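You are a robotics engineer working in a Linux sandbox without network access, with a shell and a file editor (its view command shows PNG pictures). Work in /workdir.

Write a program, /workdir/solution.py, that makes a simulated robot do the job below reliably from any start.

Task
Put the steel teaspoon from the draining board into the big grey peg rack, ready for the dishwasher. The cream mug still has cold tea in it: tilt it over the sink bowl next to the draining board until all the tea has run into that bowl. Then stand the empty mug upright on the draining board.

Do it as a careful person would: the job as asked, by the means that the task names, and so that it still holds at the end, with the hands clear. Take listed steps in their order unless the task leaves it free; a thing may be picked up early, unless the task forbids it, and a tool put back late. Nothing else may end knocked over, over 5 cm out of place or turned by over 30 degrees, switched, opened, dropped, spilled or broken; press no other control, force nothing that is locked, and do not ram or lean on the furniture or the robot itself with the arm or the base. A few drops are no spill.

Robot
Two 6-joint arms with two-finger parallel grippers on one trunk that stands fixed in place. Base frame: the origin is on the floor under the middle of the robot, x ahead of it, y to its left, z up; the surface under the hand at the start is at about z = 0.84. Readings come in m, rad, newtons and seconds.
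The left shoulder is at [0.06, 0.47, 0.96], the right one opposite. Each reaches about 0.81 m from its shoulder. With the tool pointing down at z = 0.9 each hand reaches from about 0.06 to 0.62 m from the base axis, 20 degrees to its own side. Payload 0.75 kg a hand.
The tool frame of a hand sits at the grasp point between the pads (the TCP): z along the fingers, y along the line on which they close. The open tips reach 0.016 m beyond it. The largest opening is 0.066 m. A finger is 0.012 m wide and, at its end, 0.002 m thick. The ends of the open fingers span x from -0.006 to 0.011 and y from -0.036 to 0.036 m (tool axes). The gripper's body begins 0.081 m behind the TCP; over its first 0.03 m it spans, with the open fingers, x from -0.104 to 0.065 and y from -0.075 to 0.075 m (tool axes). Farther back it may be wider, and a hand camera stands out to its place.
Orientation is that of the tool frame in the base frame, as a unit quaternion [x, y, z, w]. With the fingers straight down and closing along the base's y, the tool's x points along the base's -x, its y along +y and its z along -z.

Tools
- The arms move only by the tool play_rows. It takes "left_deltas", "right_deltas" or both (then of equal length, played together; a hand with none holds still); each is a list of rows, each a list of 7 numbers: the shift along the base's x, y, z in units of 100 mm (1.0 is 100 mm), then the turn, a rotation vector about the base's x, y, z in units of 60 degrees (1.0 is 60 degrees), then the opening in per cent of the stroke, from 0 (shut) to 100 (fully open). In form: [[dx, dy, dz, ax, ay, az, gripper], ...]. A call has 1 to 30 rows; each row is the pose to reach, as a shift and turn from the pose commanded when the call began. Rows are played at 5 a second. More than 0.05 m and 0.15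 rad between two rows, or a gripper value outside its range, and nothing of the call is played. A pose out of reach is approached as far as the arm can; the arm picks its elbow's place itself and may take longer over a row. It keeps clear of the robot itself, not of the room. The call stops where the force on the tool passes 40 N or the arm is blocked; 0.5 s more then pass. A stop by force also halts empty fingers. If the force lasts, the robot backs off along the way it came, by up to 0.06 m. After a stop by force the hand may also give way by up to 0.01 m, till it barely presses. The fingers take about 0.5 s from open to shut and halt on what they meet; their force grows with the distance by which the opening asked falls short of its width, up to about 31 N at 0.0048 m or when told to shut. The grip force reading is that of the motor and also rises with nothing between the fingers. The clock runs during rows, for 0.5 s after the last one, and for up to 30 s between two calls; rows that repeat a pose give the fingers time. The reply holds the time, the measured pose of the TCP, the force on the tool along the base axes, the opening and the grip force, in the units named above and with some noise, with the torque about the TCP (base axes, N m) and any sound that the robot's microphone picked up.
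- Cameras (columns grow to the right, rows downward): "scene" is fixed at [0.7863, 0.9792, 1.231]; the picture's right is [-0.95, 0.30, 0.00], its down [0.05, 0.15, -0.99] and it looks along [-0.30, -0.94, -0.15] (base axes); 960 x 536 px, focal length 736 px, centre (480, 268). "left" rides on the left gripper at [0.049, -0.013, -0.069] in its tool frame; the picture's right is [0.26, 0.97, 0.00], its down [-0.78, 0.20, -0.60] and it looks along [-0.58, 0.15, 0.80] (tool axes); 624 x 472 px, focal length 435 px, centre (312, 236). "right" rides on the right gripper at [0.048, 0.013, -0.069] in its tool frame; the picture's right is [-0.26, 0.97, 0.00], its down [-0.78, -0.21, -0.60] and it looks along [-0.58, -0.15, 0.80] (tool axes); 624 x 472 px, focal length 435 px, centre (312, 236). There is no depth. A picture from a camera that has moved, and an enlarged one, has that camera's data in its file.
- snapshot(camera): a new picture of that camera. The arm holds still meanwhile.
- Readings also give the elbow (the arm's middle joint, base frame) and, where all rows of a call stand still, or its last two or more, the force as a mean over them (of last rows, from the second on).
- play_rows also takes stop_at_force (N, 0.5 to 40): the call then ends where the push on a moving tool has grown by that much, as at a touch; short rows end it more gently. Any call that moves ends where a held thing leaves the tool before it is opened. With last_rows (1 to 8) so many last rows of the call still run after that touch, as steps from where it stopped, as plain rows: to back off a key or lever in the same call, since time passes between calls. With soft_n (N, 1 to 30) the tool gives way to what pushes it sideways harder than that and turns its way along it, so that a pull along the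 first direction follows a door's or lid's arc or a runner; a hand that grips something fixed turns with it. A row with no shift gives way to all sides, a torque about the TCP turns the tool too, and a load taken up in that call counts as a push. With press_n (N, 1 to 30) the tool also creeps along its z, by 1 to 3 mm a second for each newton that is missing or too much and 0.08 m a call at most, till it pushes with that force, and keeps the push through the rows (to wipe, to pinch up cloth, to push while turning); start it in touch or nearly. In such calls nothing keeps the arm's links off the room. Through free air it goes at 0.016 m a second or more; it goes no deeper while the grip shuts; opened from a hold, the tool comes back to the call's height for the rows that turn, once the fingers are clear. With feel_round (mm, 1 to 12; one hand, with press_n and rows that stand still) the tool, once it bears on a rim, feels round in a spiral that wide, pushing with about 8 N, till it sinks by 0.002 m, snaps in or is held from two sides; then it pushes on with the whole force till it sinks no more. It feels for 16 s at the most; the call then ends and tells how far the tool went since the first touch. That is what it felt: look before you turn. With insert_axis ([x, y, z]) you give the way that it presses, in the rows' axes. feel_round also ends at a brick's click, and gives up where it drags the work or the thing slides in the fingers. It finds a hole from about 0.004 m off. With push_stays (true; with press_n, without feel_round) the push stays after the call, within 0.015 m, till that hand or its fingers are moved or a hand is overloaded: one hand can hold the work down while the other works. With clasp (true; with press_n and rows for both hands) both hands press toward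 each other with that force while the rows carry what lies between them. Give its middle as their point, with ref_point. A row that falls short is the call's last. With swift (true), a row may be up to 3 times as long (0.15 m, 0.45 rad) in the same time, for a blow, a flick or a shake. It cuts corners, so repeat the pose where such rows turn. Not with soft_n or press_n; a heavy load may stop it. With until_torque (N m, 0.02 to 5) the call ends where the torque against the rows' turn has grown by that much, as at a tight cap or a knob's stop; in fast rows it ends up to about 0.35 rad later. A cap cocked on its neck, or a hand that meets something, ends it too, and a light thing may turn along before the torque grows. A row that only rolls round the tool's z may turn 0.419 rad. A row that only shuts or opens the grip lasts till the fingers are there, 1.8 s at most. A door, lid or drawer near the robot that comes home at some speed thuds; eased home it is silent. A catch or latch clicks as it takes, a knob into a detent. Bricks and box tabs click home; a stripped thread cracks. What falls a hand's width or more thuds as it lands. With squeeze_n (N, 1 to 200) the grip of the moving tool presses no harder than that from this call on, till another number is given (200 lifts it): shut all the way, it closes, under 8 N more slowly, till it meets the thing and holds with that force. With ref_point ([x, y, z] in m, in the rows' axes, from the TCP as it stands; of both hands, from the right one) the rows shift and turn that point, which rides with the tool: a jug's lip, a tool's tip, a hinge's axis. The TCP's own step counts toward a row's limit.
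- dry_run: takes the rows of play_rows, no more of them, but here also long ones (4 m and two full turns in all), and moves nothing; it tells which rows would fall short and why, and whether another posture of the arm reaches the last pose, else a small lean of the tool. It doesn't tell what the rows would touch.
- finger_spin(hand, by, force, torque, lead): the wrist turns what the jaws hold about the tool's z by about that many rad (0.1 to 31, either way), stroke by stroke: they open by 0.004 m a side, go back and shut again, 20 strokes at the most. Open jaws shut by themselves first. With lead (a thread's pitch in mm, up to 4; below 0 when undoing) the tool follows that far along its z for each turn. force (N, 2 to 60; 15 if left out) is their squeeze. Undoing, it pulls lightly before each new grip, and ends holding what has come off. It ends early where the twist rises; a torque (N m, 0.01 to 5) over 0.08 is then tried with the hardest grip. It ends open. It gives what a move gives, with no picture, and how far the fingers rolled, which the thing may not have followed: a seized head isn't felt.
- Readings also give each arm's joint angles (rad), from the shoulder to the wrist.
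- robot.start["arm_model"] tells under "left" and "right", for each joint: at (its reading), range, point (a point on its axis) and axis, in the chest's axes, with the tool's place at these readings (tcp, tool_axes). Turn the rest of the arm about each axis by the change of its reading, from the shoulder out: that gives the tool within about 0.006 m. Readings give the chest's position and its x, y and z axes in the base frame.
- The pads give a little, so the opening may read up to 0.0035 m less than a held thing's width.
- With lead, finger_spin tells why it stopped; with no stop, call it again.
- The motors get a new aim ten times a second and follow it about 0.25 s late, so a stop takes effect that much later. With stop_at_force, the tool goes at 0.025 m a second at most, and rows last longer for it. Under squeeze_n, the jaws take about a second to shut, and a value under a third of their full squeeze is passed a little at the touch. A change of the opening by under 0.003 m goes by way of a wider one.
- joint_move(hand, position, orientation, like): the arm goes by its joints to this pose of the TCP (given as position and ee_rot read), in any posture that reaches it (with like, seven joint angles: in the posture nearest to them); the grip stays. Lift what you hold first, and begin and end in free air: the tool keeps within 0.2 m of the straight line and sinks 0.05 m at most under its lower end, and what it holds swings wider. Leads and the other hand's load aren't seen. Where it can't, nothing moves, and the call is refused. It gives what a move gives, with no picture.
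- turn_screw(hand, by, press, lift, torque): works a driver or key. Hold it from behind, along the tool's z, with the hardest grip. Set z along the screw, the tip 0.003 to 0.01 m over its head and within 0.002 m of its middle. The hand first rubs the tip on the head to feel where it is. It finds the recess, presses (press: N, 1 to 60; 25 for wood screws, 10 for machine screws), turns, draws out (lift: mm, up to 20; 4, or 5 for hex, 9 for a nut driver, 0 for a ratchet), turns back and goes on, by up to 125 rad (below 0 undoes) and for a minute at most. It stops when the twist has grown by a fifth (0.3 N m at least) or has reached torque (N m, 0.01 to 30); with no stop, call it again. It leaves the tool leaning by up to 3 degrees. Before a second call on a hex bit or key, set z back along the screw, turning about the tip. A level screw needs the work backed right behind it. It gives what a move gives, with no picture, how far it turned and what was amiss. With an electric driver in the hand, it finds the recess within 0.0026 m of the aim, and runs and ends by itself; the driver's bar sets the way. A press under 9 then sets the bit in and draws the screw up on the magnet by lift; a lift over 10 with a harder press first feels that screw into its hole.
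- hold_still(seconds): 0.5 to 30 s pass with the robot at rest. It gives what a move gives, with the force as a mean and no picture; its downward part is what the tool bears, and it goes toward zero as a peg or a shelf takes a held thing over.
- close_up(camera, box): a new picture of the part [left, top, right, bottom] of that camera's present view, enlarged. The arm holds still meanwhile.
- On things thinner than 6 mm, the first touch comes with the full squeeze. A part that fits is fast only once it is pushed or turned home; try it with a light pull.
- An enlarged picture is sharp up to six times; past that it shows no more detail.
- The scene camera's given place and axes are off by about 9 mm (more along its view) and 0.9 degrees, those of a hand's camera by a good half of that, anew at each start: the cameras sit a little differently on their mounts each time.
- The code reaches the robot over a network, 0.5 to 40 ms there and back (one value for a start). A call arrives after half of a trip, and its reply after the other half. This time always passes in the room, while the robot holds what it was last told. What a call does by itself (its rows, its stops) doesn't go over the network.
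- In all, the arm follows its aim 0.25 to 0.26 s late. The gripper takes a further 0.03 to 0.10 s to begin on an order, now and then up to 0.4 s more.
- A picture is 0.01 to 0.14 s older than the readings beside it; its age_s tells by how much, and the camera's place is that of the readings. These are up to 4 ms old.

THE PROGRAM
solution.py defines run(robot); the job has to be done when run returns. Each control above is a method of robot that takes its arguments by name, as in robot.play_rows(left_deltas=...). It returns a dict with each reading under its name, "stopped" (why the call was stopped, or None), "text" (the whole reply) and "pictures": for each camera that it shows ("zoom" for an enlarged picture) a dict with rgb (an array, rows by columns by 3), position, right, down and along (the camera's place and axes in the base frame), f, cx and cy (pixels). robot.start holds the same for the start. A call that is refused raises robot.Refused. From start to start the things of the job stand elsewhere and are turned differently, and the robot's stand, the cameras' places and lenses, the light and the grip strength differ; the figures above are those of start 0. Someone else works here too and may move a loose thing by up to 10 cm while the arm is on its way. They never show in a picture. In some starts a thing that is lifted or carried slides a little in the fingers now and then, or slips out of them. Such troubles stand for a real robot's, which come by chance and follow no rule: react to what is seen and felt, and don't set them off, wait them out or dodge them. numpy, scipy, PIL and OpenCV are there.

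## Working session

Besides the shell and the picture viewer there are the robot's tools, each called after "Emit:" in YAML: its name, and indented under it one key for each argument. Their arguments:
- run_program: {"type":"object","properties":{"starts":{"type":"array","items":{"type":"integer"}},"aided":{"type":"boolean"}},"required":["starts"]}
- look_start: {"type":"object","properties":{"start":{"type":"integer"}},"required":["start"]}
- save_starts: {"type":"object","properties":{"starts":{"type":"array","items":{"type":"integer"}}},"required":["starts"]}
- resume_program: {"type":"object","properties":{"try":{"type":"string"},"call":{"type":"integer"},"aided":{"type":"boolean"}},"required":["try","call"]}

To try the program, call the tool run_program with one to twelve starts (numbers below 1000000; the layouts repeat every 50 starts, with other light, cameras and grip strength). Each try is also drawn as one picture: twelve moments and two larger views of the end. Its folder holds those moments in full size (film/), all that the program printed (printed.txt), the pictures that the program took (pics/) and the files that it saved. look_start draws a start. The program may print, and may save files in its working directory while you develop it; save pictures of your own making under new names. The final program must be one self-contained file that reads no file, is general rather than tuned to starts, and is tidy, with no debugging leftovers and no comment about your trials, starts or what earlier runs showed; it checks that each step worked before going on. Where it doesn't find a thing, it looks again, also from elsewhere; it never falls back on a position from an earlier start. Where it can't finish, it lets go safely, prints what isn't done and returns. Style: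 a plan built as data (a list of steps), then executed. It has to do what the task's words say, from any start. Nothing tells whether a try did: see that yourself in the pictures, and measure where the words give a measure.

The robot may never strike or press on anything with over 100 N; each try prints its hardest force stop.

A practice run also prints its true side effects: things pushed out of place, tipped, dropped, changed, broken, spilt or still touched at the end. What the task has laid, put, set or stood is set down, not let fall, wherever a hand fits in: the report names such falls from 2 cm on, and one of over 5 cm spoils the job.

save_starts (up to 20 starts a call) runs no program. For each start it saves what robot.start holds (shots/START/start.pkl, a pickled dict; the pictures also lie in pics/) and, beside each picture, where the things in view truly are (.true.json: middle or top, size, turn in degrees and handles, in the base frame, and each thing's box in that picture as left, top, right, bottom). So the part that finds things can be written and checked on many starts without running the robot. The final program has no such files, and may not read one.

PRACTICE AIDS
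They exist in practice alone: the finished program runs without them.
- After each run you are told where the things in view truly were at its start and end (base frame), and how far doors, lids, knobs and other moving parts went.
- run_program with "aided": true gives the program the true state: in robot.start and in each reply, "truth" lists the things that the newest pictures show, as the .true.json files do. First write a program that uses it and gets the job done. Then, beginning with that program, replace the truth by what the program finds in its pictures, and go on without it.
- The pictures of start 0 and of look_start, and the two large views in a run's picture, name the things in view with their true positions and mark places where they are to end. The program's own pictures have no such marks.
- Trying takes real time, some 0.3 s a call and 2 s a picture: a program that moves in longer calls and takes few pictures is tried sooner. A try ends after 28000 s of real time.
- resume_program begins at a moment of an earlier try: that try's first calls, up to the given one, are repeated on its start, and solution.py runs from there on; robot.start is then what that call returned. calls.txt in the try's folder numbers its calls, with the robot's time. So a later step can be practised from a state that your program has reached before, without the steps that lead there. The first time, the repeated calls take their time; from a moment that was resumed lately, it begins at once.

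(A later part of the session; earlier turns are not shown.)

```bash
cd /workdir; ls; ls src dev | head -120; wc -l src/*.py; cat dev/build.sh; cat dev/e8.py
```

```text
__pycache__
dev
pics
runs
shots
solution.py
src
start0
dev:
base.py
build.sh
cal.pkl
cam.py
common.py
common_exp.py
d10.py
e1.py
e10.py
e10_.py
e11.py
e12.py
e13.py
e14.py
e15.py
e2.py
e3.py
e4.py
e5.py
e6.py
e6b.py
e7.py
e8.py
e9.py
f_004_start0.png
f_004_start1.png
f_004_start19.png
f_004_start9.png
kin.py
lay.py
load.py
m1.png
m2.png
mk10.py
mont.py
poses.pkl
rackfit.py
src_027
src_035
t1.py
t10.py
t11.py
t12.py
t13.py
t14.py
t15.py
t16.py
t17.py
t18.py
t19.py
t2.py
t20.py
t21.py
t22.py
t23.py
t24.py
t25.py
t26.py
t27.py
t28.py
t29.py
t3.py
t30.py
t31.py
t32.py
t33.py
t34.py
t35.py
t36.py
t37.py
t38.py
t39.py
t4.py
t40.py
t41.py
t42.py
t43.py
t44.py
t45.py
t46.py
t47.py
t48.py
t49.py
t5.py
t50.py
t51.py
t52.py
t53.py
t6.py
t7.py
t8.py
t9.py
x1.py
x2.py
x3.py

src:
a_geometry.py
b_pictures.py
c_rack.py
d_shapes.py
f_finding.py
h_hand.py
k_planning.py
m_survey.py
s_steps.py
  183 src/a_geometry.py
  134 src/b_pictures.py
  118 src/c_rack.py
   86 src/d_shapes.py
  182 src/f_finding.py
  240 src/h_hand.py
  247 src/k_planning.py
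  101 src/m_survey.py
  245 src/s_steps.py
 1536 total
#!/bin/bash
cd /workdir; cat src/[a-y]_*.py dev/common_exp.py dev/$1.py > solution.py; python3 -m py_compile solution.py
# dev harness: runs the real plan, logging pictures and errors against the truth
_run = run
FINE = 0; FINE_IN = ('pour_tea',)
class SystemExit_(Exception): pass
def run(robot):
    global locate, pinch, Hand
    spy = Spy(robot); st = {}; aided = bool(robot.start.get('truth'))
    _locate, _pinch, _look, _play, _send = locate, pinch, Hand.look, Hand.play, Hand.send
    NAME = dict(mug='tea-stained mug', spoon='teaspoon')
    def calib(scene):
        if 'C' not in st: st['C'] = to_cal(spy, None, scene.rack)
        return st['C']
    def look(hand):
        v = _look(hand); sc = st.get('scene')
        return keep(v, hand, f"{st.get('step')}:{len(LOG)}", truth=copy.deepcopy({k: spy.truth.get(n) for k, n in NAME.items()}), C=st.get('C'), scene=dict(vars(sc), pour=None, put_back=None) if sc else None, time=hand.reply['time'], pinch=st.get('pinch'))
    def send(hand, path):
        if FINE and hand.load.mass and aided and st['step'] in FINE_IN:
            for k in range(0, len(path), FINE):
                why = _send(hand, path[k:k + FINE])
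                _, c, t = truly(spy, calib(st['scene'])); p = apply(inv(hand.tool), c) * 1000 - st['ref']; r = apply(inv(st['scene'].sink), c)
                print(f"\n{st['step'][:5]} t{hand.reply['time']:.0f} g{hand.gap*1e3:.1f} f{hand.reply['right_grip_force']:.0f} {p.round(0)} t{t['tilt']}/{np.degrees(st['scene'].pour.carrier.attitude(hand.tool)[1]):.0f} z{t['foot_top_z'][0]*1e3-840:.0f} at {r[0]*1e3:.0f},{r[1]*1e3:.0f}", end=' ')
                if why or not hand.holding: raise SystemExit_()
        else: why = _send(hand, path)
        if why: print(f"[stop {st.get('step')} b{hand.arm.bend(hand.joints):.2f} {why[why.find(':')+1:][:30]}]", end=' ')
        return why and why.split('; the commanded')[0]
    Hand.look, Hand.send = look, send
    def locate(hand, scene, thing):
        n = len(LOG); _locate(hand, scene, thing)
        if aided:
            d = inv(true_things(spy, calib(scene))[thing.name]) @ getattr(scene, thing.name)
            e = np.hypot(*d[:2, 3]) * 1000; a = np.degrees(yaw_of(d))
            if e > (3 if thing is not SINK else 9) or abs(a) > 4 or len(LOG) - n > 2: print(f"<{thing.name} {d[0,3]*1e3:.0f},{d[1,3]*1e3:.0f},{a:.0f} n{len(LOG)-n}>", end=' ')
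    def inhand(hand, tag, reset=False):
        if not aided: return
        name = NAME['spoon' if 'spoon' in st['step'] else 'mug']; _, c, t = truly(spy, calib(st['scene']), name); p = apply(inv(hand.tool), c) * 1000
        if reset: st['ref'] = p
        elif np.linalg.norm(p - st.get('ref', p)) > 4: print(f"({tag} slid {','.join(f'{x:.0f}' for x in p - st['ref'])} t{t['tilt']} g{hand.gap*1e3:.1f})", end=' ')
    def pinch(hand, a, b):
        _pinch(hand, a, b); print(f"g{hand.gap*1e3:.1f}", end=' '); inhand(hand, 'shut', True)
    global pinch_mug, find_slide
    _pm, _fs = pinch_mug, find_slide
    def pinch_mug(hand, scene, rim):
        st['pinch'] = tuple(rim); st['hand'] = hand; print(f"L{np.degrees(rim.lean):.0f}", end=' '); _pm(hand, scene, rim)
    def find_slide(view, mug):
        s = _fs(view, mug); print(f"s{s*1e3:.0f}", end=' '); inhand(st['hand'], 'true'); return s
    _td = Hand.touch_down
    def touch_down(hand, T):
        if hand.holding: inhand(hand, 'over')
        return _td(hand, T)
    Hand.touch_down = touch_down
    def wrap(f):
        def g(hand, scene):
            st['step'], st['scene'] = f.__name__, scene; f(hand, scene)
            if f.__name__ in ('pick_up_spoon',): inhand(hand, f.__name__)
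            if f.__name__ == 'fetch_mug': print(f"c{scene.pour.cost:.1f}", end=' ')
            if f.__name__ == 'withdraw': print(f"t{hand.reply['time']:.0f}", end=' ')
        return g
    W = {s.action: wrap(s.action) for s in PLAN}
    PLAN[:] = [Step(s.aim, W[s.action], W[s.fallback], W.get(s.given_up)) for s in PLAN]
    try: _run(spy)
    except SystemExit_: pass
    finally: pickle.dump(dict(log=LOG), open('log.pkl', 'wb'))
```

```bash
cd /workdir; cat src/s_steps.py
```

```text
# ---------------------------------------------------------------- the steps

SPOON_RELEASE_OPENING = 0.016


def park_left_hand(hand, scene):
    here = reading(hand.reply, "left")
    if here[1, 3] < 0.4:
        poses = line(here, pose((0.31, 0.47, max(here[2, 3], 1.15)), here[:3, :3]), 0.03)
        hand.note(hand.robot.play_rows(left_deltas=[row(difference(T, here), STROKE) for T in poses]))
    if hand.reply["left_position"][1] < 0.4:
        raise Trouble("the left hand is still in the way")


def calibrate(hand, scene):
    sightings, rack = [], None

    def sight(T):
        hand.swing(T)
        view = hand.look()
        seen = sight_rack(view, rack)
        if seen is not None:
            sightings.append((hand.joints, view.given, seen))
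        return seen is not None

    if not any(sight(tool_pose(spot)) for spot in LOOKOUTS):
        raise Trouble("the rack is not to be seen")
    rack, misfit = hand.calibrate(sightings)
    for angles in CALIBRATION_VIEWS:
        T = hand.facing(rack_corner(rack), 0.27, *rad(angles))
        if (misfit < 2).sum() < 7 and hand.slack(T) > 0.03 and sight(T):
            rack, misfit = hand.calibrate(sightings)
    if (misfit < 2).sum() < 5 or misfit[-2:].min() > 2:
        raise Trouble("the pictures of the rack disagree")
    scene.rack = rack


def locate_sink(hand, scene):
    locate(hand, scene, SINK)


def locate_rack(hand, scene):
    for slope in ((0.2, 0), (0, 0), (0.3, -0.3), (0.4, 0.2)):
        view = hand.look_at(rack_corner(scene.rack) + ring(0.06, 0, 12), 0.28, slope)
        if rack_in_place(view, scene):
            return
        if (seen := sight_rack(view)) is not None:
            T = view.T @ inv(seen)
            scene.rack = flat(*apply(T, RACK_FLOOR * UP)[:2], yaw_of(T))
    raise Trouble("the rack is not to be seen")


def pinch(hand, narrowest, widest):
    """Shut the fingers on a thing of about this thickness."""
    hand.grip(0, 6)
    if not narrowest < hand.gap < widest:
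        raise Trouble(f"the fingers shut to {1000 * hand.gap:.1f} mm")


def pick_up_spoon(hand, scene):
    locate(hand, scene, MUG)
    locate(hand, scene, SPOON)
    T = spoon_grasp(hand, scene)
    approach(hand, scene, SPOON, lifted(T, HOVER))
    hand.grip(SPOON_OPENING, 2)
    hand.slide(lifted(T, 0.018))
    hand.settle(lifted(T, 0.018))
    hand.slide(lifted(T, 0.006), 0.004)
    hand.touch_down(lifted(T, -0.012))
    if hand.tool[2, 3] > T[2, 3] + 0.006:
        raise Trouble("the fingers did not get down to the board")
    hand.grip(SPOON_OPENING / 2, 3)
    pinch(hand, EMPTY_GAP, 0.012)
    scene.spoon_in_hand, scene.put_back = inv(T) @ scene.spoon, put_spoon_back
    aside = scene.rack[:3, 1] * np.clip(0.015 - distance_to_rack(apply(scene.spoon, SPOON_POINTS), scene.rack), 0, 0.008)
    hand.slide(shift(*aside) @ lifted(T, 0.03), 0.006)
    hand.slide(shift(*aside) @ lifted(T, HOVER))


def rack_spoon(hand, scene):
    T = spoon_release(hand, scene, scene.spoon_in_hand, SPOON_RELEASE_OPENING)
    hand.swing(lifted(T, HOVER))
    if not rack_in_place(hand.look().without(apply(hand.tool @ scene.spoon_in_hand, SPOON_POINTS)), scene):
        raise Trouble("the rack has moved")
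    for height in (0.075, 0.02):
        hand.slide(lifted(T, height), 0.008)
        hand.settle(lifted(T, height))
    hand.slide(T, 0.003)
    release(hand, scene, SPOON_RELEASE_OPENING)


def put_spoon_back(hand, scene):
    T = scene.spoon @ inv(scene.spoon_in_hand)
    hand.rise()
    hand.swing(lifted(T, HOVER))
    hand.slide(lifted(T, 0.015))
    hand.touch_down(lifted(T, -0.012))
    release(hand, scene, SPOON_RELEASE_OPENING)


def check_spoon(hand, scene):
    spots = [(-0.125, 0.1), (-0.125, 0.0), (-0.03, 0.12), (-0.03, 0.0)]
    spots.insert(0, apply(inv(scene.rack) @ hand.target @ scene.spoon_in_hand, BOARD_Z * UP)[:2])
    for spot in spots:
        area = ring(0.07, RACK_FLOOR, 12) + (*np.clip(spot, -0.15, 0.15), 0)
        if find_racked_spoon([hand.look_at(apply(scene.rack, area), 0.26, (0, 0))], scene)[1] >= 1:
            return
    raise Trouble("the spoon is not to be seen in the rack")


def pinch_mug(hand, scene, rim):
    T, hover = scene.mug @ rim.tool, scene.mug @ rim.hover
    approach(hand, scene, MUG, hover)
    hand.grip(MUG_OPENING, 2)
    hand.settle(lifted(hover, -0.01))
    hand.slide(T, 0.006)
    hand.settle(T)
    if np.linalg.norm(difference(hand.tool, T)[3:]) > 0.007:
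        raise Trouble("the fingers did not get astride the mug's rim")
    pinch(hand, 0.002, 0.011)


def fetch_mug(hand, scene):
    """Slide the mug along the board until it stands well for pouring."""
    for _ in range(4):
        locate(hand, scene, MUG)
        if stands_on_board(scene) and (inv(scene.sink) @ scene.mug)[0, 3] < 0.1 + 0.03 * scene.glides:
            scene.pour = plan_pour(hand, scene)
            if scene.pour.cost < 6 + 18 * scene.glides:
                return
        rim, path = plan_glide(hand, scene)
        pinch_mug(hand, scene, rim)
        hand.follow(path + path[-1:], stops=2)
        scene.mug, scene.glides = lifted(path[-1], -0.002) @ inv(rim.tool), scene.glides + 1
        release(hand, scene, MUG_OPENING)
    raise Trouble("no way to hold the mug for pouring")


def pick_up_mug(hand, scene):
    carrier = scene.pour.carrier
    pinch_mug(hand, scene, carrier.pinch)
    hand.load, scene.put_back = carrier.load, stand_mug
    hand.follow(line(hand.target, carrier.raised(), 0.005) + [carrier.raised()] * 2)
    if find_slide(hand.look(), hand.tool @ inv(carrier.pinch.tool)) > 0.012:
        raise Slipped("the mug has slid in the fingers")


def pour_tea(hand, scene):
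    _, carrier, way, tipping = scene.pour
    hand.follow(way + tipping + tipping[-1:] * 15, stops=2)
    if carrier.attitude(hand.tool)[1] < POUR_END - rad(10):
        raise Trouble("the mug did not tip far enough")
    hand.load = hand.load._replace(mass=MUG_MASS)


def stand_mug(hand, scene):
    _, carrier, _, tipping = scene.pour
    slide = max(find_slide(hand.look(), hand.tool @ inv(carrier.pinch.tool)), 0)
    tilt = carrier.attitude(hand.target)[1]
    path = [T for T in tipping[::2] if carrier.attitude(T)[1] < tilt][::-1] or [hand.target]
    carrier = Carrier(hand, scene, carrier.pinch._replace(tool=lifted(carrier.pinch.tool, slide)), hand.load.mass)
    above = carrier.raised()
    if tilt > rad(3):
        hand.follow(path + carrier.way(path[-1], above)[1], stops=2)
        hand.settle(above)
    if not hand.touch_down(lifted(hand.target, -CARRY_HEIGHT - slide - 0.022)):
        raise Trouble("the mug does not come to stand")
    release(hand, scene, MUG_OPENING)


def check_mug(hand, scene):
    locate(hand, scene, MUG)
    if not stands_on_board(scene):
        raise Trouble("the mug does not stand wholly on the draining board")


def withdraw(hand, scene):
    hand.swing(tool_pose(LOOKOUTS[0]))


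def release(hand, scene, opening):
    """Open the fingers this far, then lift the hand clear."""
    hand.grip(opening, 5)
    hand.load, scene.put_back = NO_LOAD, None
    hand.rise()
    hand.trim = np.zeros(6)
    hand.grip(STROKE, 2)


def let_go(hand, scene):
    """Set down what is held and lift the hand clear. False where that cannot be done."""
    for _ in range(TRIES):
        try:
            if hand.holding and scene.put_back:
                scene.put_back(hand, scene)
            else:
                release(hand, scene, max(hand.opening, SPOON_OPENING))
            return True
        except (Trouble, hand.robot.Refused) as trouble:
            print(f"Could not draw the hand clear: {trouble}")
    return False


# ---------------------------------------------------------------- the plan

# After trouble in a step, the robot lets go and takes the plan up again at the step's fallback.
# When a step has used up its tries, the robot gives up and goes on at the step named last.
Step = namedtuple("Step", "aim action fallback given_up")
PLAN = [
    Step("move the left hand aside", park_left_hand, park_left_hand, None),
    Step("calibrate on the rack", calibrate, calibrate, None),
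    Step("find the sink", locate_sink, calibrate, withdraw),
    Step("find the rack", locate_rack, calibrate, withdraw),
    Step("pick up the spoon", pick_up_spoon, locate_rack, fetch_mug),
    Step("lay the spoon in the rack", rack_spoon, check_spoon, fetch_mug),
    Step("see that the spoon is in the rack", check_spoon, locate_rack, fetch_mug),
    Step("get the mug within easy reach", fetch_mug, fetch_mug, withdraw),
    Step("pick up the mug", pick_up_mug, fetch_mug, withdraw),
    Step("pour the tea into the sink", pour_tea, fetch_mug, withdraw),
    Step("stand the mug on the draining board", stand_mug, check_mug, withdraw),
    Step("see that the mug stands upright on the board", check_mug, fetch_mug, withdraw),
    Step("take the hand away", withdraw, withdraw, None),
]
TRIES = 6


def run(robot):
    hand, scene = Hand(robot), Scene()
    actions, failures = [step.action for step in PLAN] + [None], collections.Counter()
    index, undone = 0, []
    while index < len(PLAN):
        step = PLAN[index]
        try:
            step.action(hand, scene)
            index += 1
        except (Trouble, robot.Refused) as trouble:
            print(f"Could not {step.aim}: {trouble}")
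            failures[step] += 1
            clear = let_go(hand, scene)
            if clear and failures[step] < TRIES:
                index = actions.index(step.fallback)
            else:
                onward = actions.index(step.given_up if clear else None)
                undone, index = undone + PLAN[index:onward], onward
    print("Not done: " + "; ".join(step.aim for step in undone) if undone else "Done.")
```

```bash
cd /workdir; cat src/k_planning.py
```

```text
# ---------------------------------------------------------------- choosing grasps and paths

SPOON_OPENING, MUG_OPENING = 0.024, 0.024
RIM_CHORD, RIM_MIDDLE = 0.028, 0.036
CARRY_DEPTH, GLIDE_DEPTH = 0.06, 0.03  # how far the fingers go into the mug
HOVER = 0.125  # how far above the spoon the fingers clear the rack and the mug
CARRY_HEIGHT = 0.022
POUR_START, POUR_END = rad(56), rad(115)  # no tea runs yet; all of it runs out
POUR_HEIGHT, THROW = BOARD_Z + 0.077, 0.03  # the lip's height; how far the stream carries
POUR_SPOTS = [(0.045, 0.045), (0.055, 0.055), (0.07, 0.07), (0.09, 0.09), (0.09, 0.055), (0.055, 0.09)]  # in the sink
FOREARM_RADIUS = 0.042

Pinch = namedtuple("Pinch", "tool frame side lean depth hover")
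Pour = namedtuple("Pour", "cost carrier way tipping")


def shortfall(value, wanted):
    return max(1 - value / wanted, 0) ** 2


def stretch(bend):
    """The cost of carrying a load with the elbow bent by only so much."""
    return 25 * shortfall(bend, STRETCHED)


def spoon_grasp(hand, scene):
    """The pinch of the spoon's handle that keeps clearest of the rack and the mug."""
    options = []
    for along, lean, tilt, roll in itertools.product(
            (-0.022, -0.013, -0.004), range(-35, 26, 10), range(-20, 21, 4), (0, np.pi)):
        T = (scene.spoon @ shift(along) @ turn("x", rad(tilt)) @ turn("y", rad(lean)) @ DOWN
             @ turn("z", roll) @ TIPS)
        T = lifted(T, BOARD_Z - apply(T, finger_points(SPOON_OPENING))[:, 2].min())
        if min(hand.slack(T), hand.slack(lifted(T, HOVER))) < 0.06:
            continue
        points = apply(T, hand_points(SPOON_OPENING))
        room = min(distance_to_rack(points, scene.rack), distance_to_mug(points, scene.mug))
        cost = (12 * shortfall(room, 0.015) + (tilt / 8) ** 2 + ((lean + 10) / 25) ** 2
                + ((along + 0.004) / 0.02) ** 2 + 0.1 * (roll > 0))
        options.append((cost, room, T))
    if not options or min(options, key=first)[1] < 0.001:
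        raise Trouble("no room to grasp the spoon")
    return min(options, key=first)[2]


def spoon_release(hand, scene, held, opening):
    """Where to let go: the spoon along a lane between the pegs, its bowl on the rack's floor."""
    level = pose(rotation=held[:3, :3].T) @ inv(TIPS)
    tilt = np.arcsin(level[2, 1]) * np.sign(level[1, 1])
    poses = []
    for pitch, offset in itertools.product(range(10, 41, 3), np.arange(-0.016, 0.017, 0.004)):
        T = turn("y", rad(pitch)) @ turn("x", -tilt) @ level @ TIPS
        T = shift(offset, 0, RACK_FLOOR - apply(T @ held, SPOON_POINTS)[:, 2].min()) @ T
        T = shift(*-apply(T @ inv(TIPS), (0, 0, 0))[:2] + (offset, 0)) @ T
        room = distance_in_rack(apply(shift(0.025, 0.025) @ T, finger_points(opening)))
        poses.append((pitch / 10 + 3 * shortfall(room, 0.004), T))
    local, options = min(poses, key=first)[1], []
    cells = np.arange(-3.5, 4) * PEG_PITCH
    for x, y, yaw in itertools.product(cells[:4], cells[3:], np.arange(4) * np.pi / 2):
        T = flat(x, y, yaw) @ local
        inside = np.abs(apply(T @ held, SPOON_POINTS)[:, :2]).max() < LAST_PEG - 0.01
        T = scene.rack @ T
        if inside and min(hand.slack(T), hand.slack(lifted(T, HOVER))) > 0.3:
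            way = np.abs(hand.joints_for(T) - hand.goal)
            options.append((way @ (2, 2, 2, 0.5, 0.5, 0.3), T))
    if not options:
        raise Trouble("no place in the rack is in reach")
    return min(options, key=first)[1]


def rim_pinch(lean, heading, side, roll, deepest):
    """A pinch of the mug's rim, with its poses in the mug's frame.

    A leaning finger spans a chord of the mug, so the more it leans, the less deep it goes.
    """
    width, frame = 2 * FINGER[0, 1], turn("z", heading)
    depth = min((RIM_CHORD - width * np.cos(lean)) / max(np.tan(lean), 1e-3), deepest)
    tips = depth * np.tan(lean) / 2, side * RIM_MIDDLE, MUG_TOP - depth + width / 2 * np.sin(lean)
    tool = frame @ tool_pose(tips, 0, lean, roll) @ TIPS
    return Pinch(tool, frame, side, lean, depth, lifted(tool, depth + 0.02))


def mug_pinches(hand, scene, leans, deepest):
    """The pinches that the hand can get to, best first, each with its cost and its kind."""
    options = []
    for lean, heading, side, roll in itertools.product(leans, range(0, 360, 10), (-1, 1), (0, np.pi)):
        pinch = rim_pinch(rad(lean), rad(heading), side, roll, deepest)
        T = scene.mug @ pinch.tool
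        slack = min(hand.slack(T), hand.slack(scene.mug @ pinch.hover))
        if slack < 0.04:
            continue
        points = apply(T, hand_points(MUG_OPENING))
        room = min(distance_to_rack(points, scene.rack),
                   box_distance(apply(inv(scene.mug), points), *MUG_HANDLE).min())
        if room > 0.004:
            cost = 6 * shortfall(room, 0.014) + (lean / 25) ** 2 + shortfall(slack, 0.3) + stretch(hand.bend(T))
            options.append((cost, (lean, side, roll), pinch))
    return sorted(options, key=first)


class Carrier:
    """Paths for the held mug, as lists of tool poses. The tea runs over the lip opposite the fingers."""

    def __init__(self, hand, scene, pinch, mass=MUG_MASS + TEA_MASS):
        self.hand, self.arm, self.scene, self.pinch = hand, hand.arm, scene, pinch
        self.grip = shift(0, pinch.side * MUG_OUTER, -MUG_TOP) @ inv(pinch.frame) @ pinch.tool
        self.points = np.r_[hand_points(MUG_OPENING)[::3], apply(inv(pinch.tool), MUG_POINTS)]
        self.load = Load(mass, apply(inv(pinch.tool), MUG_CENTRE))
        self.to_wrist = shift(z=-hand.arm.hand)

    def tool(self, lip, heading, tilt):
        return shift(*lip) @ turn("z", heading) @ turn("x", self.pinch.side * tilt) @ self.grip

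    def attitude(self, T):
        """The mug's heading and tilt."""
        lip = T @ inv(self.grip)
        return np.array([yaw_of(lip), np.arctan2(self.pinch.side * lip[2, 1], lip[2, 2])])

    def wrist(self, T):
        return (T @ self.to_wrist)[:3, 3]

    def by_elbow(self, T, height):
        """The pose that the elbow alone reaches from T, the wrist at this height and the tool unturned."""
        q = self.hand.joints_for(T)
        elbow, wrist = self.arm.places(q, NO_LOAD)[:2, 2]
        slopes = np.arccos(np.clip((wrist - elbow + np.array([0, height - self.wrist(T)[2]])) / self.arm.fore, -1, 1))
        q[2] += slopes[1] - slopes[0]
        return shift(*self.wrist(self.hand.pose_at(q)) - self.wrist(T)) @ T

    def raised(self):
        """The tool's pose with the mug just above its place on the board."""
        T = self.scene.mug @ self.pinch.tool
        return self.by_elbow(T, self.wrist(T)[2] + CARRY_HEIGHT)

    def strain(self, poses, room):
        """The cost of a path; infinite where it is out of reach or leaves less than this room."""
        joints = np.array([self.hand.joints_for(T) for T in poses])
        slack = min(map(self.arm.slack, joints))
        if slack < 0.03 or np.abs(np.diff(joints, axis=0)).max() > 0.7:
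            return np.inf
        places = np.array([self.arm.places(q, self.load) for q in joints])
        forearm = np.linspace(places[:, 0], places[:, 1], 12).reshape(-1, 3)
        for points, radius in ((np.concatenate([apply(T, self.points) for T in poses]), 0),
                               (forearm, FOREARM_RADIUS)):
            if distance_to_rack(points, self.scene.rack) < room + radius:
                return np.inf
            if self.load.mass and points[:, 2].min() - BOARD_Z < room + radius:
                return np.inf
        moments = self.arm.levers(places[1:]) @ (*ARM_MASSES, self.load.mass)
        effort = 300 * np.maximum(-np.diff(joints[:, 1]), 0) @ np.exp((moments - self.hand.strength) / 0.02)
        return effort + stretch(min(map(self.arm.bend, joints))) + shortfall(slack, 0.3)

    def leg(self, A, B, angle, powers):
        """Poses on which the wrist goes straight; a higher power puts off moving, turning or tilting."""
        (heading, tilt), last_tilt = self.attitude(A), self.attitude(B)[1]
        start, step = self.wrist(A), self.wrist(B) - self.wrist(A)
        count = max(np.linalg.norm(step) / 0.015, abs(angle) / 0.08, abs(last_tilt - tilt) / 0.07)
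        poses = []
        for moved, turned, tilted in np.linspace(0, 1, int(count) + 3)[:, None] ** powers:
            T = self.tool((0, 0, 0), heading + turned * angle, tilt + tilted * (last_tilt - tilt))
            T = shift(*start + moved * step - self.wrist(T)) @ T
            poses.append(lifted(T, max(BOARD_Z + CARRY_HEIGHT - 0.002 - apply(T, self.points)[:, 2].min(), 0)))
        return poses

    def way(self, A, B):
        """The cost and the poses of a low way from A to B."""
        late = 2 if self.attitude(A)[1] < self.attitude(B)[1] else 0.7
        angle = wrapped(self.attitude(B)[0] - self.attitude(A)[0])
        ways = [self.leg(A, B, angle, np.array(powers)) for powers in ((1, 1, late), (1, 2, late), (2, 1, 1), (1, 1, 1))]
        return min(((self.strain(poses, 0.005) + 0.04 * len(poses), poses) for poses in ways), key=first)

    def lip(self, T):
        return (T @ inv(self.grip))[:3, 3]

    def tipping(self, start, floor, step):
        """Poses that tip the mug while the shoulder rests.

        The elbow keeps the lip low, though the wrist above a floor; the waist keeps it on its bearing.
        """
        poses, (heading, _) = [], self.attitude(start)
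        for tilt in np.linspace(POUR_START, POUR_END, int((POUR_END - POUR_START) / step) + 2):
            T = self.tool(POUR_HEIGHT * UP, heading, tilt)
            T = self.by_elbow(shift(*self.wrist(start) - self.wrist(T)) @ T, max(self.wrist(T)[2], floor))
            poses.append(swung(T, self.arm.shoulder, self.arm.bearing(self.lip(start)) - self.arm.bearing(self.lip(T))))
        return poses

    def pours(self):
        """Ways to tip the mug over the sink, best first: the cost, the first pose and the wrist's floor."""
        options = []
        for spot, heading in itertools.product(POUR_SPOTS, rad(np.arange(0, 360, 15))):
            start = self.tool(apply(self.scene.sink, (*spot, POUR_HEIGHT)), heading, POUR_START)
            if self.hand.slack(start) < 0.05:
                continue
            throw = apply(turn("z", heading), (0, -self.pinch.side * THROW, 0))
            for floor in BOARD_Z + np.array([0.085, 0.125, 0.165, 0.19]):
                poses = self.tipping(start, floor, 0.2)
                lips = np.array([self.lip(T) for T in poses[1:]])
                inside = -distance_to_sink(np.r_[lips, lips + throw], self.scene.sink).max()
                cost = self.strain(poses, 0.018) if inside > 0.025 else np.inf
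                if cost < np.inf:
                    options.append((cost + 10 * shortfall(inside, 0.08) + 12 * (lips[:, 2].mean() - POUR_HEIGHT),
                                    start, floor))
        return sorted(options, key=first)


def plan_pour(hand, scene):
    """The best pinch for pouring, with the way to the sink and the poses that tip the mug."""
    pours, options = {}, []
    for cost, kind, pinch in mug_pinches(hand, scene, range(0, 26, 5), CARRY_DEPTH):
        if kind not in pours:
            pours[kind] = Carrier(hand, scene, pinch).pours()
        here, cost = hand.joints_for(scene.mug @ pinch.tool), cost + (CARRY_DEPTH - pinch.depth) / 0.005
        options += [(cost + more + 0.3 * np.abs(hand.joints_for(start) - here).sum(), pinch, start, floor)
                    for more, start, floor in pours[kind][:10]]
    best = Pour(np.inf, None, None, None)
    for cost, pinch, start, floor in sorted(options, key=first)[:150]:
        if cost + 1.5 >= best.cost:
            break
        full, empty = Carrier(hand, scene, pinch), Carrier(hand, scene, pinch, MUG_MASS)
        more, way = full.way(full.raised(), start)
        if cost + more < best.cost:
            more += empty.way(start, empty.raised())[0]
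            best = min(best, Pour(cost + more, full, way, full.tipping(start, floor, rad(2.5))), key=first)
    return best


def plan_glide(hand, scene):
    """The best pinch and path for sliding the mug to the board's near end, its handle clear of the rack."""
    places = [(20 * x - 20 * y + 4 * max(abs(wrapped(yaw - rad(90))) - rad(90), 0) ** 2, scene.sink @ flat(x, -y, yaw))
              for x in (0.07, 0.085, 0.11, 0.15) for y in (0.075, 0.082, 0.09) for yaw in rad(np.arange(0, 360, 15))]
    best = np.inf, None, None
    for tried, (cost, _, pinch) in enumerate(mug_pinches(hand, scene, range(10, 61, 5), GLIDE_DEPTH)[:60]):
        if tried > 12 and best[0] < cost + 4:
            break
        carrier, options = Carrier(hand, scene, pinch, 0), []
        for more, place in places:
            if min(hand.slack(place @ pinch.tool), hand.slack(place @ pinch.hover)) > 0.06:
                room = distance_to_rack(apply(place @ pinch.tool, carrier.points), scene.rack)
                angle = abs(wrapped(yaw_of(place) - yaw_of(scene.mug)))
                options += [(cost + more + 8 * shortfall(room, 0.025) + 0.3 * angle, place)] * int(room > 0.004)
        for total, place in sorted(options, key=first)[:12]:
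            if total < best[0]:
                poses = [lifted(mug @ pinch.tool, 0.002) for mug in [scene.mug, *line(scene.mug, place, 0.008)]]
                best = min(best, (total + carrier.strain(poses, 0.003), pinch, poses), key=first)
    if best[0] == np.inf:
        raise Trouble("the mug is out of reach")
    return best[1:]
```

```bash
cd /workdir; cat src/h_hand.py src/m_survey.py
```

```text
# ---------------------------------------------------------------- the right hand

STROKE = 0.066
FREE_Z = RIM_TOP + 0.035  # above this, the hand clears the rack and the mug
EMPTY_GAP = 0.0004  # shut fingers that are farther apart than this hold something
PLAY = np.array([0, 0.042, 0.014, 0, 0, 0])  # how far friction holds a rising joint back
SAG = np.array([0, 0.065, 0.043, 0, 0, 0])  # how far a joint gives way to a moment (rad per kg m)
STRENGTH = 1.15  # the moment (kg m) under which the shoulder can no longer rise
STRETCHED = 0.8  # with the elbow bent less than this, the joints' friction can read as a blow


def row(change, opening):
    return [*map(float, np.r_[change[3:] / 0.1, change[:3] / rad(60), 100 * opening / STROKE])]


def reading(reply, side="right"):
    return pose(reply[side + "_position"], Rotation.from_quat(reply[side + "_ee_rot"]).as_matrix())


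class Hand:
    """Moves the right hand and takes its pictures, both in the calibrated frame."""

    def __init__(self, robot):
        self.robot, self.arm = robot, Kinematics(robot.start, "right")
        self.offsets, self.stand, self.mount = np.zeros(6), np.eye(4), np.eye(4)  # calibration
        self.trim = np.zeros(6)  # what the soft joints need on top of their goal
        self.opening, self.load, self.strength = STROKE, NO_LOAD, STRENGTH
        self.note(robot.start)
        self.camera = View(robot.start["pictures"]["right"]).without_fingers(self.read, STROKE)
        self.lens = inv(self.read) @ self.camera.T
        self.restart()

    def note(self, reply):
        self.reply, self.read = reply, reading(reply)
        self.joints, self.gap = self.arm.inverse(self.read), reply["right_finger_gap"]

    def restart(self):
        """Tell the arm outright to stay where it is, so that rows count from a known pose."""
        self.goal, self.rising = self.joints, np.zeros(6)
        self.aim = self.aim_for(self.goal)
        with contextlib.suppress(self.robot.Refused):
            self.note(self.robot.joint_move(
                hand="right", position=self.aim[:3, 3].tolist(),
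                orientation=Rotation.from_matrix(self.aim[:3, :3]).as_quat().tolist(),
                like=list(self.reply["right_joint angles"])))

    def aim_for(self, q):
        """The pose to ask for, so that the soft joints arrive at these angles."""
        elbow, _, _, load = self.arm.levers(self.arm.places(q, self.load))
        moments = self.load.mass * np.array([0, load, load - elbow, 0, 0, 0])
        return self.arm.forward(q + self.trim - self.rising * PLAY - moments * SAG)

    def pose_at(self, joints):
        return self.stand @ self.arm.forward(joints + self.offsets)

    def joints_for(self, T):
        return self.arm.inverse(inv(self.stand) @ T) - self.offsets

    def camera_at(self, joints, given):
        return self.pose_at(joints) @ inv(self.arm.forward(joints)) @ given @ self.mount

    @property
    def tool(self):
        """Where the tool is."""
        return self.pose_at(self.joints)

    @property
    def target(self):
        """Where the tool was last sent."""
        return self.pose_at(self.goal)

    @property
    def holding(self):
        return self.opening == 0 and self.gap > EMPTY_GAP

    def slack(self, T):
        return self.arm.slack(self.joints_for(T))

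    def bend(self, T):
        return self.arm.bend(self.joints_for(T))

    def send(self, path):
        """Play joint angles, a row each; gives why that was stopped, or None."""
        if min(map(self.arm.slack, path)) < -0.1:
            raise Trouble("a pose is out of the arm's reach")
        aims = [self.aim]
        for q in path:
            self.rising = np.where(np.abs(q - self.goal) > 3e-4, q < self.goal, self.rising)
            spare = self.strength - self.arm.levers(self.arm.places(q, self.load)) @ (*ARM_MASSES, self.load.mass)
            rows = int(max(self.goal[1] - q[1], 0) / (0.2 * max(spare, 0.02))) + 1
            for part in np.linspace(self.goal, q, rows + 1)[1:]:
                aims += line(aims[-1], self.aim_for(part), 0.048, 0.145)
            self.goal = q
        for k in range(1, len(aims), 30):
            batch = aims[k:k + 30]
            rows = [row(difference(aim, self.aim), self.opening) for aim in batch]
            self.note(self.robot.play_rows(right_deltas=rows))
            self.aim = batch[-1]
            if why := self.reply["stopped"]:
                self.restart()
                return why
        return None

    def play(self, path, stops=0):
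        """Follow joint angles. Through free air, so many stops of the stretched arm are passed."""
        held = self.holding
        while why := self.send(path):
            reached = np.linalg.norm(np.array(path) - self.joints, axis=1).argmin()
            if "left the tool" in why:
                raise Slipped(why)
            if self.load.mass and path[-1][1] < self.joints[1] - 0.03:
                self.strength -= 0.02
            if not stops or "limit" not in why or self.arm.bend(self.joints) > STRETCHED:
                raise Trouble(why)
            path, stops = path[min(reached + 2, len(path) - 1):], stops - 1
        if held and not self.holding:
            raise Slipped("the fingers are empty")

    def follow(self, poses, stops=0):
        self.play([self.joints_for(T) for T in poses], stops)

    def slide(self, T, step=0.015):
        """Go straight to a pose."""
        self.follow(line(self.target, T, step))

    def touch_down(self, T):
        """Lower the tool toward a pose until it bears on something. False if it never does."""
        for step in line(self.target, T, 0.003):
            before = self.tool[2, 3]
            self.follow([step])
            lag = self.tool[2, 3] - step[2, 3]
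            if lag > 0.009 or (lag > 0.0045 and before - self.tool[2, 3] < 0.0008):
                return True
        return False

    def headroom(self, T):
        """How far the whole hand is above the height at which it clears everything."""
        return apply(T, hand_points(self.opening))[:, 2].min() - FREE_Z

    def swing(self, T):
        """Go to a pose by the joints, keeping high on the way."""
        last = self.joints_for(T)
        steps = int(np.abs((last - self.goal) / (0.05, 0.05, 0.07, 0.1, 0.1, 0.13)).max()) + 1
        path = list(np.linspace(self.goal, last, steps + 1))
        ends = self.headroom(self.target), self.headroom(T)
        for k, q in enumerate(path):
            wanted = min(0, ends[0] + 0.012 * k, ends[1] + 0.012 * (steps - k))
            raised = self.joints_for(lifted(self.pose_at(q), wanted - self.headroom(self.pose_at(q))))
            if self.headroom(self.pose_at(q)) < wanted and self.arm.slack(raised) > 0:
                path[k] = raised
        self.play([*path[1:], last, last], stops=2)

    def rise(self):
        """Lift the hand clear, drawing it in where the arm is too short for that."""
        T = self.target
        inward = unit((self.arm.shoulder - T[:3, 3]) * (1, 1, 0))
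        for _ in range(30):
            if self.headroom(T) >= 0:
                break
            T = lifted(T, 0.008)
            while self.bend(T) < 0.3:
                T = shift(*0.002 * inward) @ T
        self.follow(line(self.target, T, 0.008), stops=2)

    def settle(self, T, tolerance=0.002):
        """Work off the joints' lag at a pose, the shoulder always arriving from above."""
        wanted = self.joints_for(T)
        for _ in range(5):
            self.play([wanted - 0.4 * PLAY] * 2 + [wanted] * 3, stops=1)
            if np.linalg.norm(difference(self.tool, T) * (0.1, 0.1, 0.1, 1, 1, 1)) < tolerance:
                break
            self.trim = np.clip(self.trim + 0.8 * (wanted - self.joints), -0.08, 0.08)

    def wait(self, rows):
        self.play([self.goal] * rows)

    def grip(self, opening, rows=4):
        self.opening = opening
        self.wait(rows)

    def look(self):
        view = View(self.robot.snapshot(camera="right")["pictures"]["right"])
        view.T = self.camera_at(self.joints, view.given)
        return view.without_fingers(self.tool, self.gap)

    def facing(self, point, distance, heading=0.0, lean=0.0, roll=0.0):
        """The tool's pose from which the camera sees a point between the open fingers."""
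        T = tool_pose((0, 0, 0), heading, lean, roll)
        ahead = apply(T @ self.lens, distance * unit(np.array([0.05, -0.08, 1])))
        return shift(*(point - ahead)) @ T

    def shown(self, T, points):
        """The share of these points that the camera would see past the open fingers."""
        return self.camera.at(T @ self.lens).shows_points(points).mean()

    def viewpoint(self, points, distance, slope):
        """A handy pose for looking down at points; slope is the gaze's (x, y) per metre of drop."""
        middle, gaze, options = (points.min(0) + points.max(0)) / 2, unit(np.r_[slope, -1.0]), []
        bearing = self.arm.bearing(middle)
        for heading, lean, roll in itertools.product(range(-90, 91, 30), (-15, 0, 15, 30, 45),
                                                     range(0, 360, 20)):
            T = self.facing(middle, distance, bearing + rad(heading), rad(lean), rad(roll))
            askew = np.arccos(np.clip((T @ self.lens)[:3, 2] @ gaze, -1, 1))
            if askew < 0.8:
                lift = max(-self.headroom(T), 0)
                T = lifted(T, lift)
                if self.slack(T) > 0.06:
                    way = np.abs(self.joints_for(T) - self.goal).sum()
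                    options.append((askew + 0.04 * way + 5 * lift - 2 * self.shown(T, points), T))
        if not options:
            raise Trouble("no place to look from")
        return min(options, key=first)[1]

    def look_at(self, points, distance, slope):
        self.swing(self.viewpoint(points, distance, slope))
        return self.look()

    def calibrate(self, sightings):
        """Fit the joints' offsets, the arm's stand and the camera's mount to sightings of the rack.

        A sighting is (joint angles, camera pose as read, camera pose in the rack's frame).
        Gives the rack's pose and each sighting's misfit, below 1 for a good one.
        """
        likely = np.r_[rad([0.4, 0.4, 4, 4, 4]), rad([0.4] * 3), [0.005] * 3, rad([0.6] * 2), 0.003]
        shoulder = shift(*self.arm.shoulder)

        def misses(x):
            self.offsets, self.mount = np.r_[0, x[:5]], twist(x[5:11])
            self.stand = shoulder @ twist(np.r_[x[11:13], 0, 0, 0, x[13]]) @ inv(shoulder)
            rows = [difference(self.camera_at(joints, given), flat(*x[14:]) @ seen)
                    for joints, given, seen in sightings]
            return np.r_[np.ravel(rows / np.repeat([rad(0.06), 0.0005], 3)), x[:14] / likely]

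        rack = sightings[-1][1] @ inv(sightings[-1][2])
        best = np.r_[np.zeros(14), apply(rack, RACK_FLOOR * UP)[:2], yaw_of(rack)]
        for loss in ("soft_l1", "cauchy"):
            best = least_squares(misses, best, loss=loss, f_scale=3, x_scale=0.01).x
        return flat(*best[14:]), np.sqrt((misses(best)[:-14].reshape(-1, 6) ** 2).mean(1)) / 2


# ---------------------------------------------------------------- looking for things

LOOKOUTS = [(0.30, -0.22, 1.15), (0.24, -0.12, 1.15), (0.36, -0.32, 1.15), (0.22, -0.32, 1.15)]
# Heading, lean and roll (degrees) of the tool for the calibration's pictures.
CALIBRATION_VIEWS = [(0, 0, 0), (0, 15, 60), (90, 45, -150), (60, 35, 180), (-60, 30, -120),
                     (-30, -15, -120), (-30, 45, 150), (70, 0, 0), (30, 30, -150), (-30, 20, -90)]

# A thing is sought at spots given in the frame of another, and from the given slopes of the gaze.
Thing = namedtuple("Thing", "name find points beside spots slopes")
SINK = Thing("sink", find_sink, SINK_LINE[1:-1], "rack",
             [(-0.24, 0.42), (-0.3, 0.46), (-0.16, 0.4), (-0.22, 0.52)],
             [(0, 0), (0, 0.5), (-0.2, 0.2), (0.1, -0.3)])
MUG = Thing("mug", find_mug, MUG_POINTS[MUG_POINTS[:, 2] > BOARD_Z + 0.05], "sink",
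            [(0.19, -0.06), (0.07, -0.06), (0.29, -0.06)],
            [(0.35, 0), (0, 0), (0.1, 0.3), (0.1, -0.3)])
SPOON = Thing("spoon", find_spoon, SPOON_POINTS, "sink",
              [(0.04, -0.06), (0.14, -0.07), (0.02, -0.1), (0.24, -0.07)],
              [(0.1, -0.25), (0, 0), (0.3, -0.1), (-0.2, -0.1)])


@dataclasses.dataclass
class Scene:
    """Poses of the things as last seen, and what is planned for the one in the hand."""

    rack: np.ndarray = None
    sink: np.ndarray = None
    mug: np.ndarray = None
    spoon: np.ndarray = None
    spoon_in_hand: np.ndarray = None
    glides: int = 0
    pour: Pour = None
    put_back: callable = None


def apart(A, B, points):
    return np.linalg.norm(apply(A, points) - apply(B, points), axis=1).max()


def stands_on_board(scene):
    x, y = (inv(scene.sink) @ scene.mug)[:2, 3]
    return x > 0.052 and y < BOARD_END - 0.03


def unhidden(view, scene, thing):
    """The view without the rack, and without the mug where that may hide the thing."""
    bodies = [apply(scene.rack, RACK_CORNERS)]
    if thing is SPOON:
        bodies.append(apply(scene.mug, MUG_POINTS))
    return view.without(*bodies)


def locate(hand, scene, thing):
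    """Look round until pictures from different places agree on the thing's pose."""
    guess, views, spots = getattr(scene, thing.name), [], itertools.cycle(thing.spots)
    for slope in 3 * thing.slopes:
        if guess is None:
            area = ring(0.08, thing.points[:, 2].mean(), 12) + (*next(spots), 0)
            view = hand.look_at(apply(getattr(scene, thing.beside), area), 0.3, slope)
        else:
            view = hand.look_at(apply(guess, thing.points), 0.24, slope)
        view = unhidden(view, scene, thing)
        found, trust = thing.find([view], scene)
        if views and np.linalg.norm(found[:3, 3] - guess[:3, 3]) < 0.012:
            views.append(view)
            guess, trust = thing.find(views[-3:], scene)
            if trust >= 1:
                setattr(scene, thing.name, guess)
                return
        else:
            guess, views = (found, [view]) if trust >= 0.8 else (None, [])
    raise Trouble(f"the {thing.name} is not to be seen")


def approach(hand, scene, thing, T):
    """Go to a pose above a thing, making sure on the way that it is still in its place."""
    place = getattr(scene, thing.name)
    points, options = apply(place, thing.points), []
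    for offset in itertools.product(*[np.arange(-0.09, 0.091, 0.03)] * 2, (0, 0.03, 0.06)):
        P = shift(*offset) @ T
        if (hand.slack(P) > 0.05 and hand.headroom(P) > -0.015
                and (P @ hand.lens)[2, 3] > points[:, 2].max() + 0.09):
            options.append((4 * np.linalg.norm(offset) - hand.shown(P, points), P))
    if options:
        hand.swing(min(options, key=first)[1])
        view = unhidden(hand.look(), scene, thing)
        if view.shows_points(points).mean() > 0.6:
            found, trust = thing.find([view], scene)
            if np.linalg.norm(found[:3, 3] - place[:3, 3]) > 0.008 or (
                    trust >= 1 and apart(found, place, thing.points) > 0.02):
                raise Trouble(f"the {thing.name} has moved")
    hand.swing(T)


def rack_in_place(view, scene):
    """Whether the bars of the rack's floor show where they should."""
    local = view.at(inv(scene.rack) @ view.T)
    seen = rack_in_sight(local) & ~ON_RIM
    shifts = 0.001 * np.array(list(itertools.product(range(-3, 4), range(-3, 4), (-2, 0, 2))))
    return seen.sum() < 20 or rack_support(local, gradient(view.grey), seen, shifts).mean(1).max() > 0.5
```

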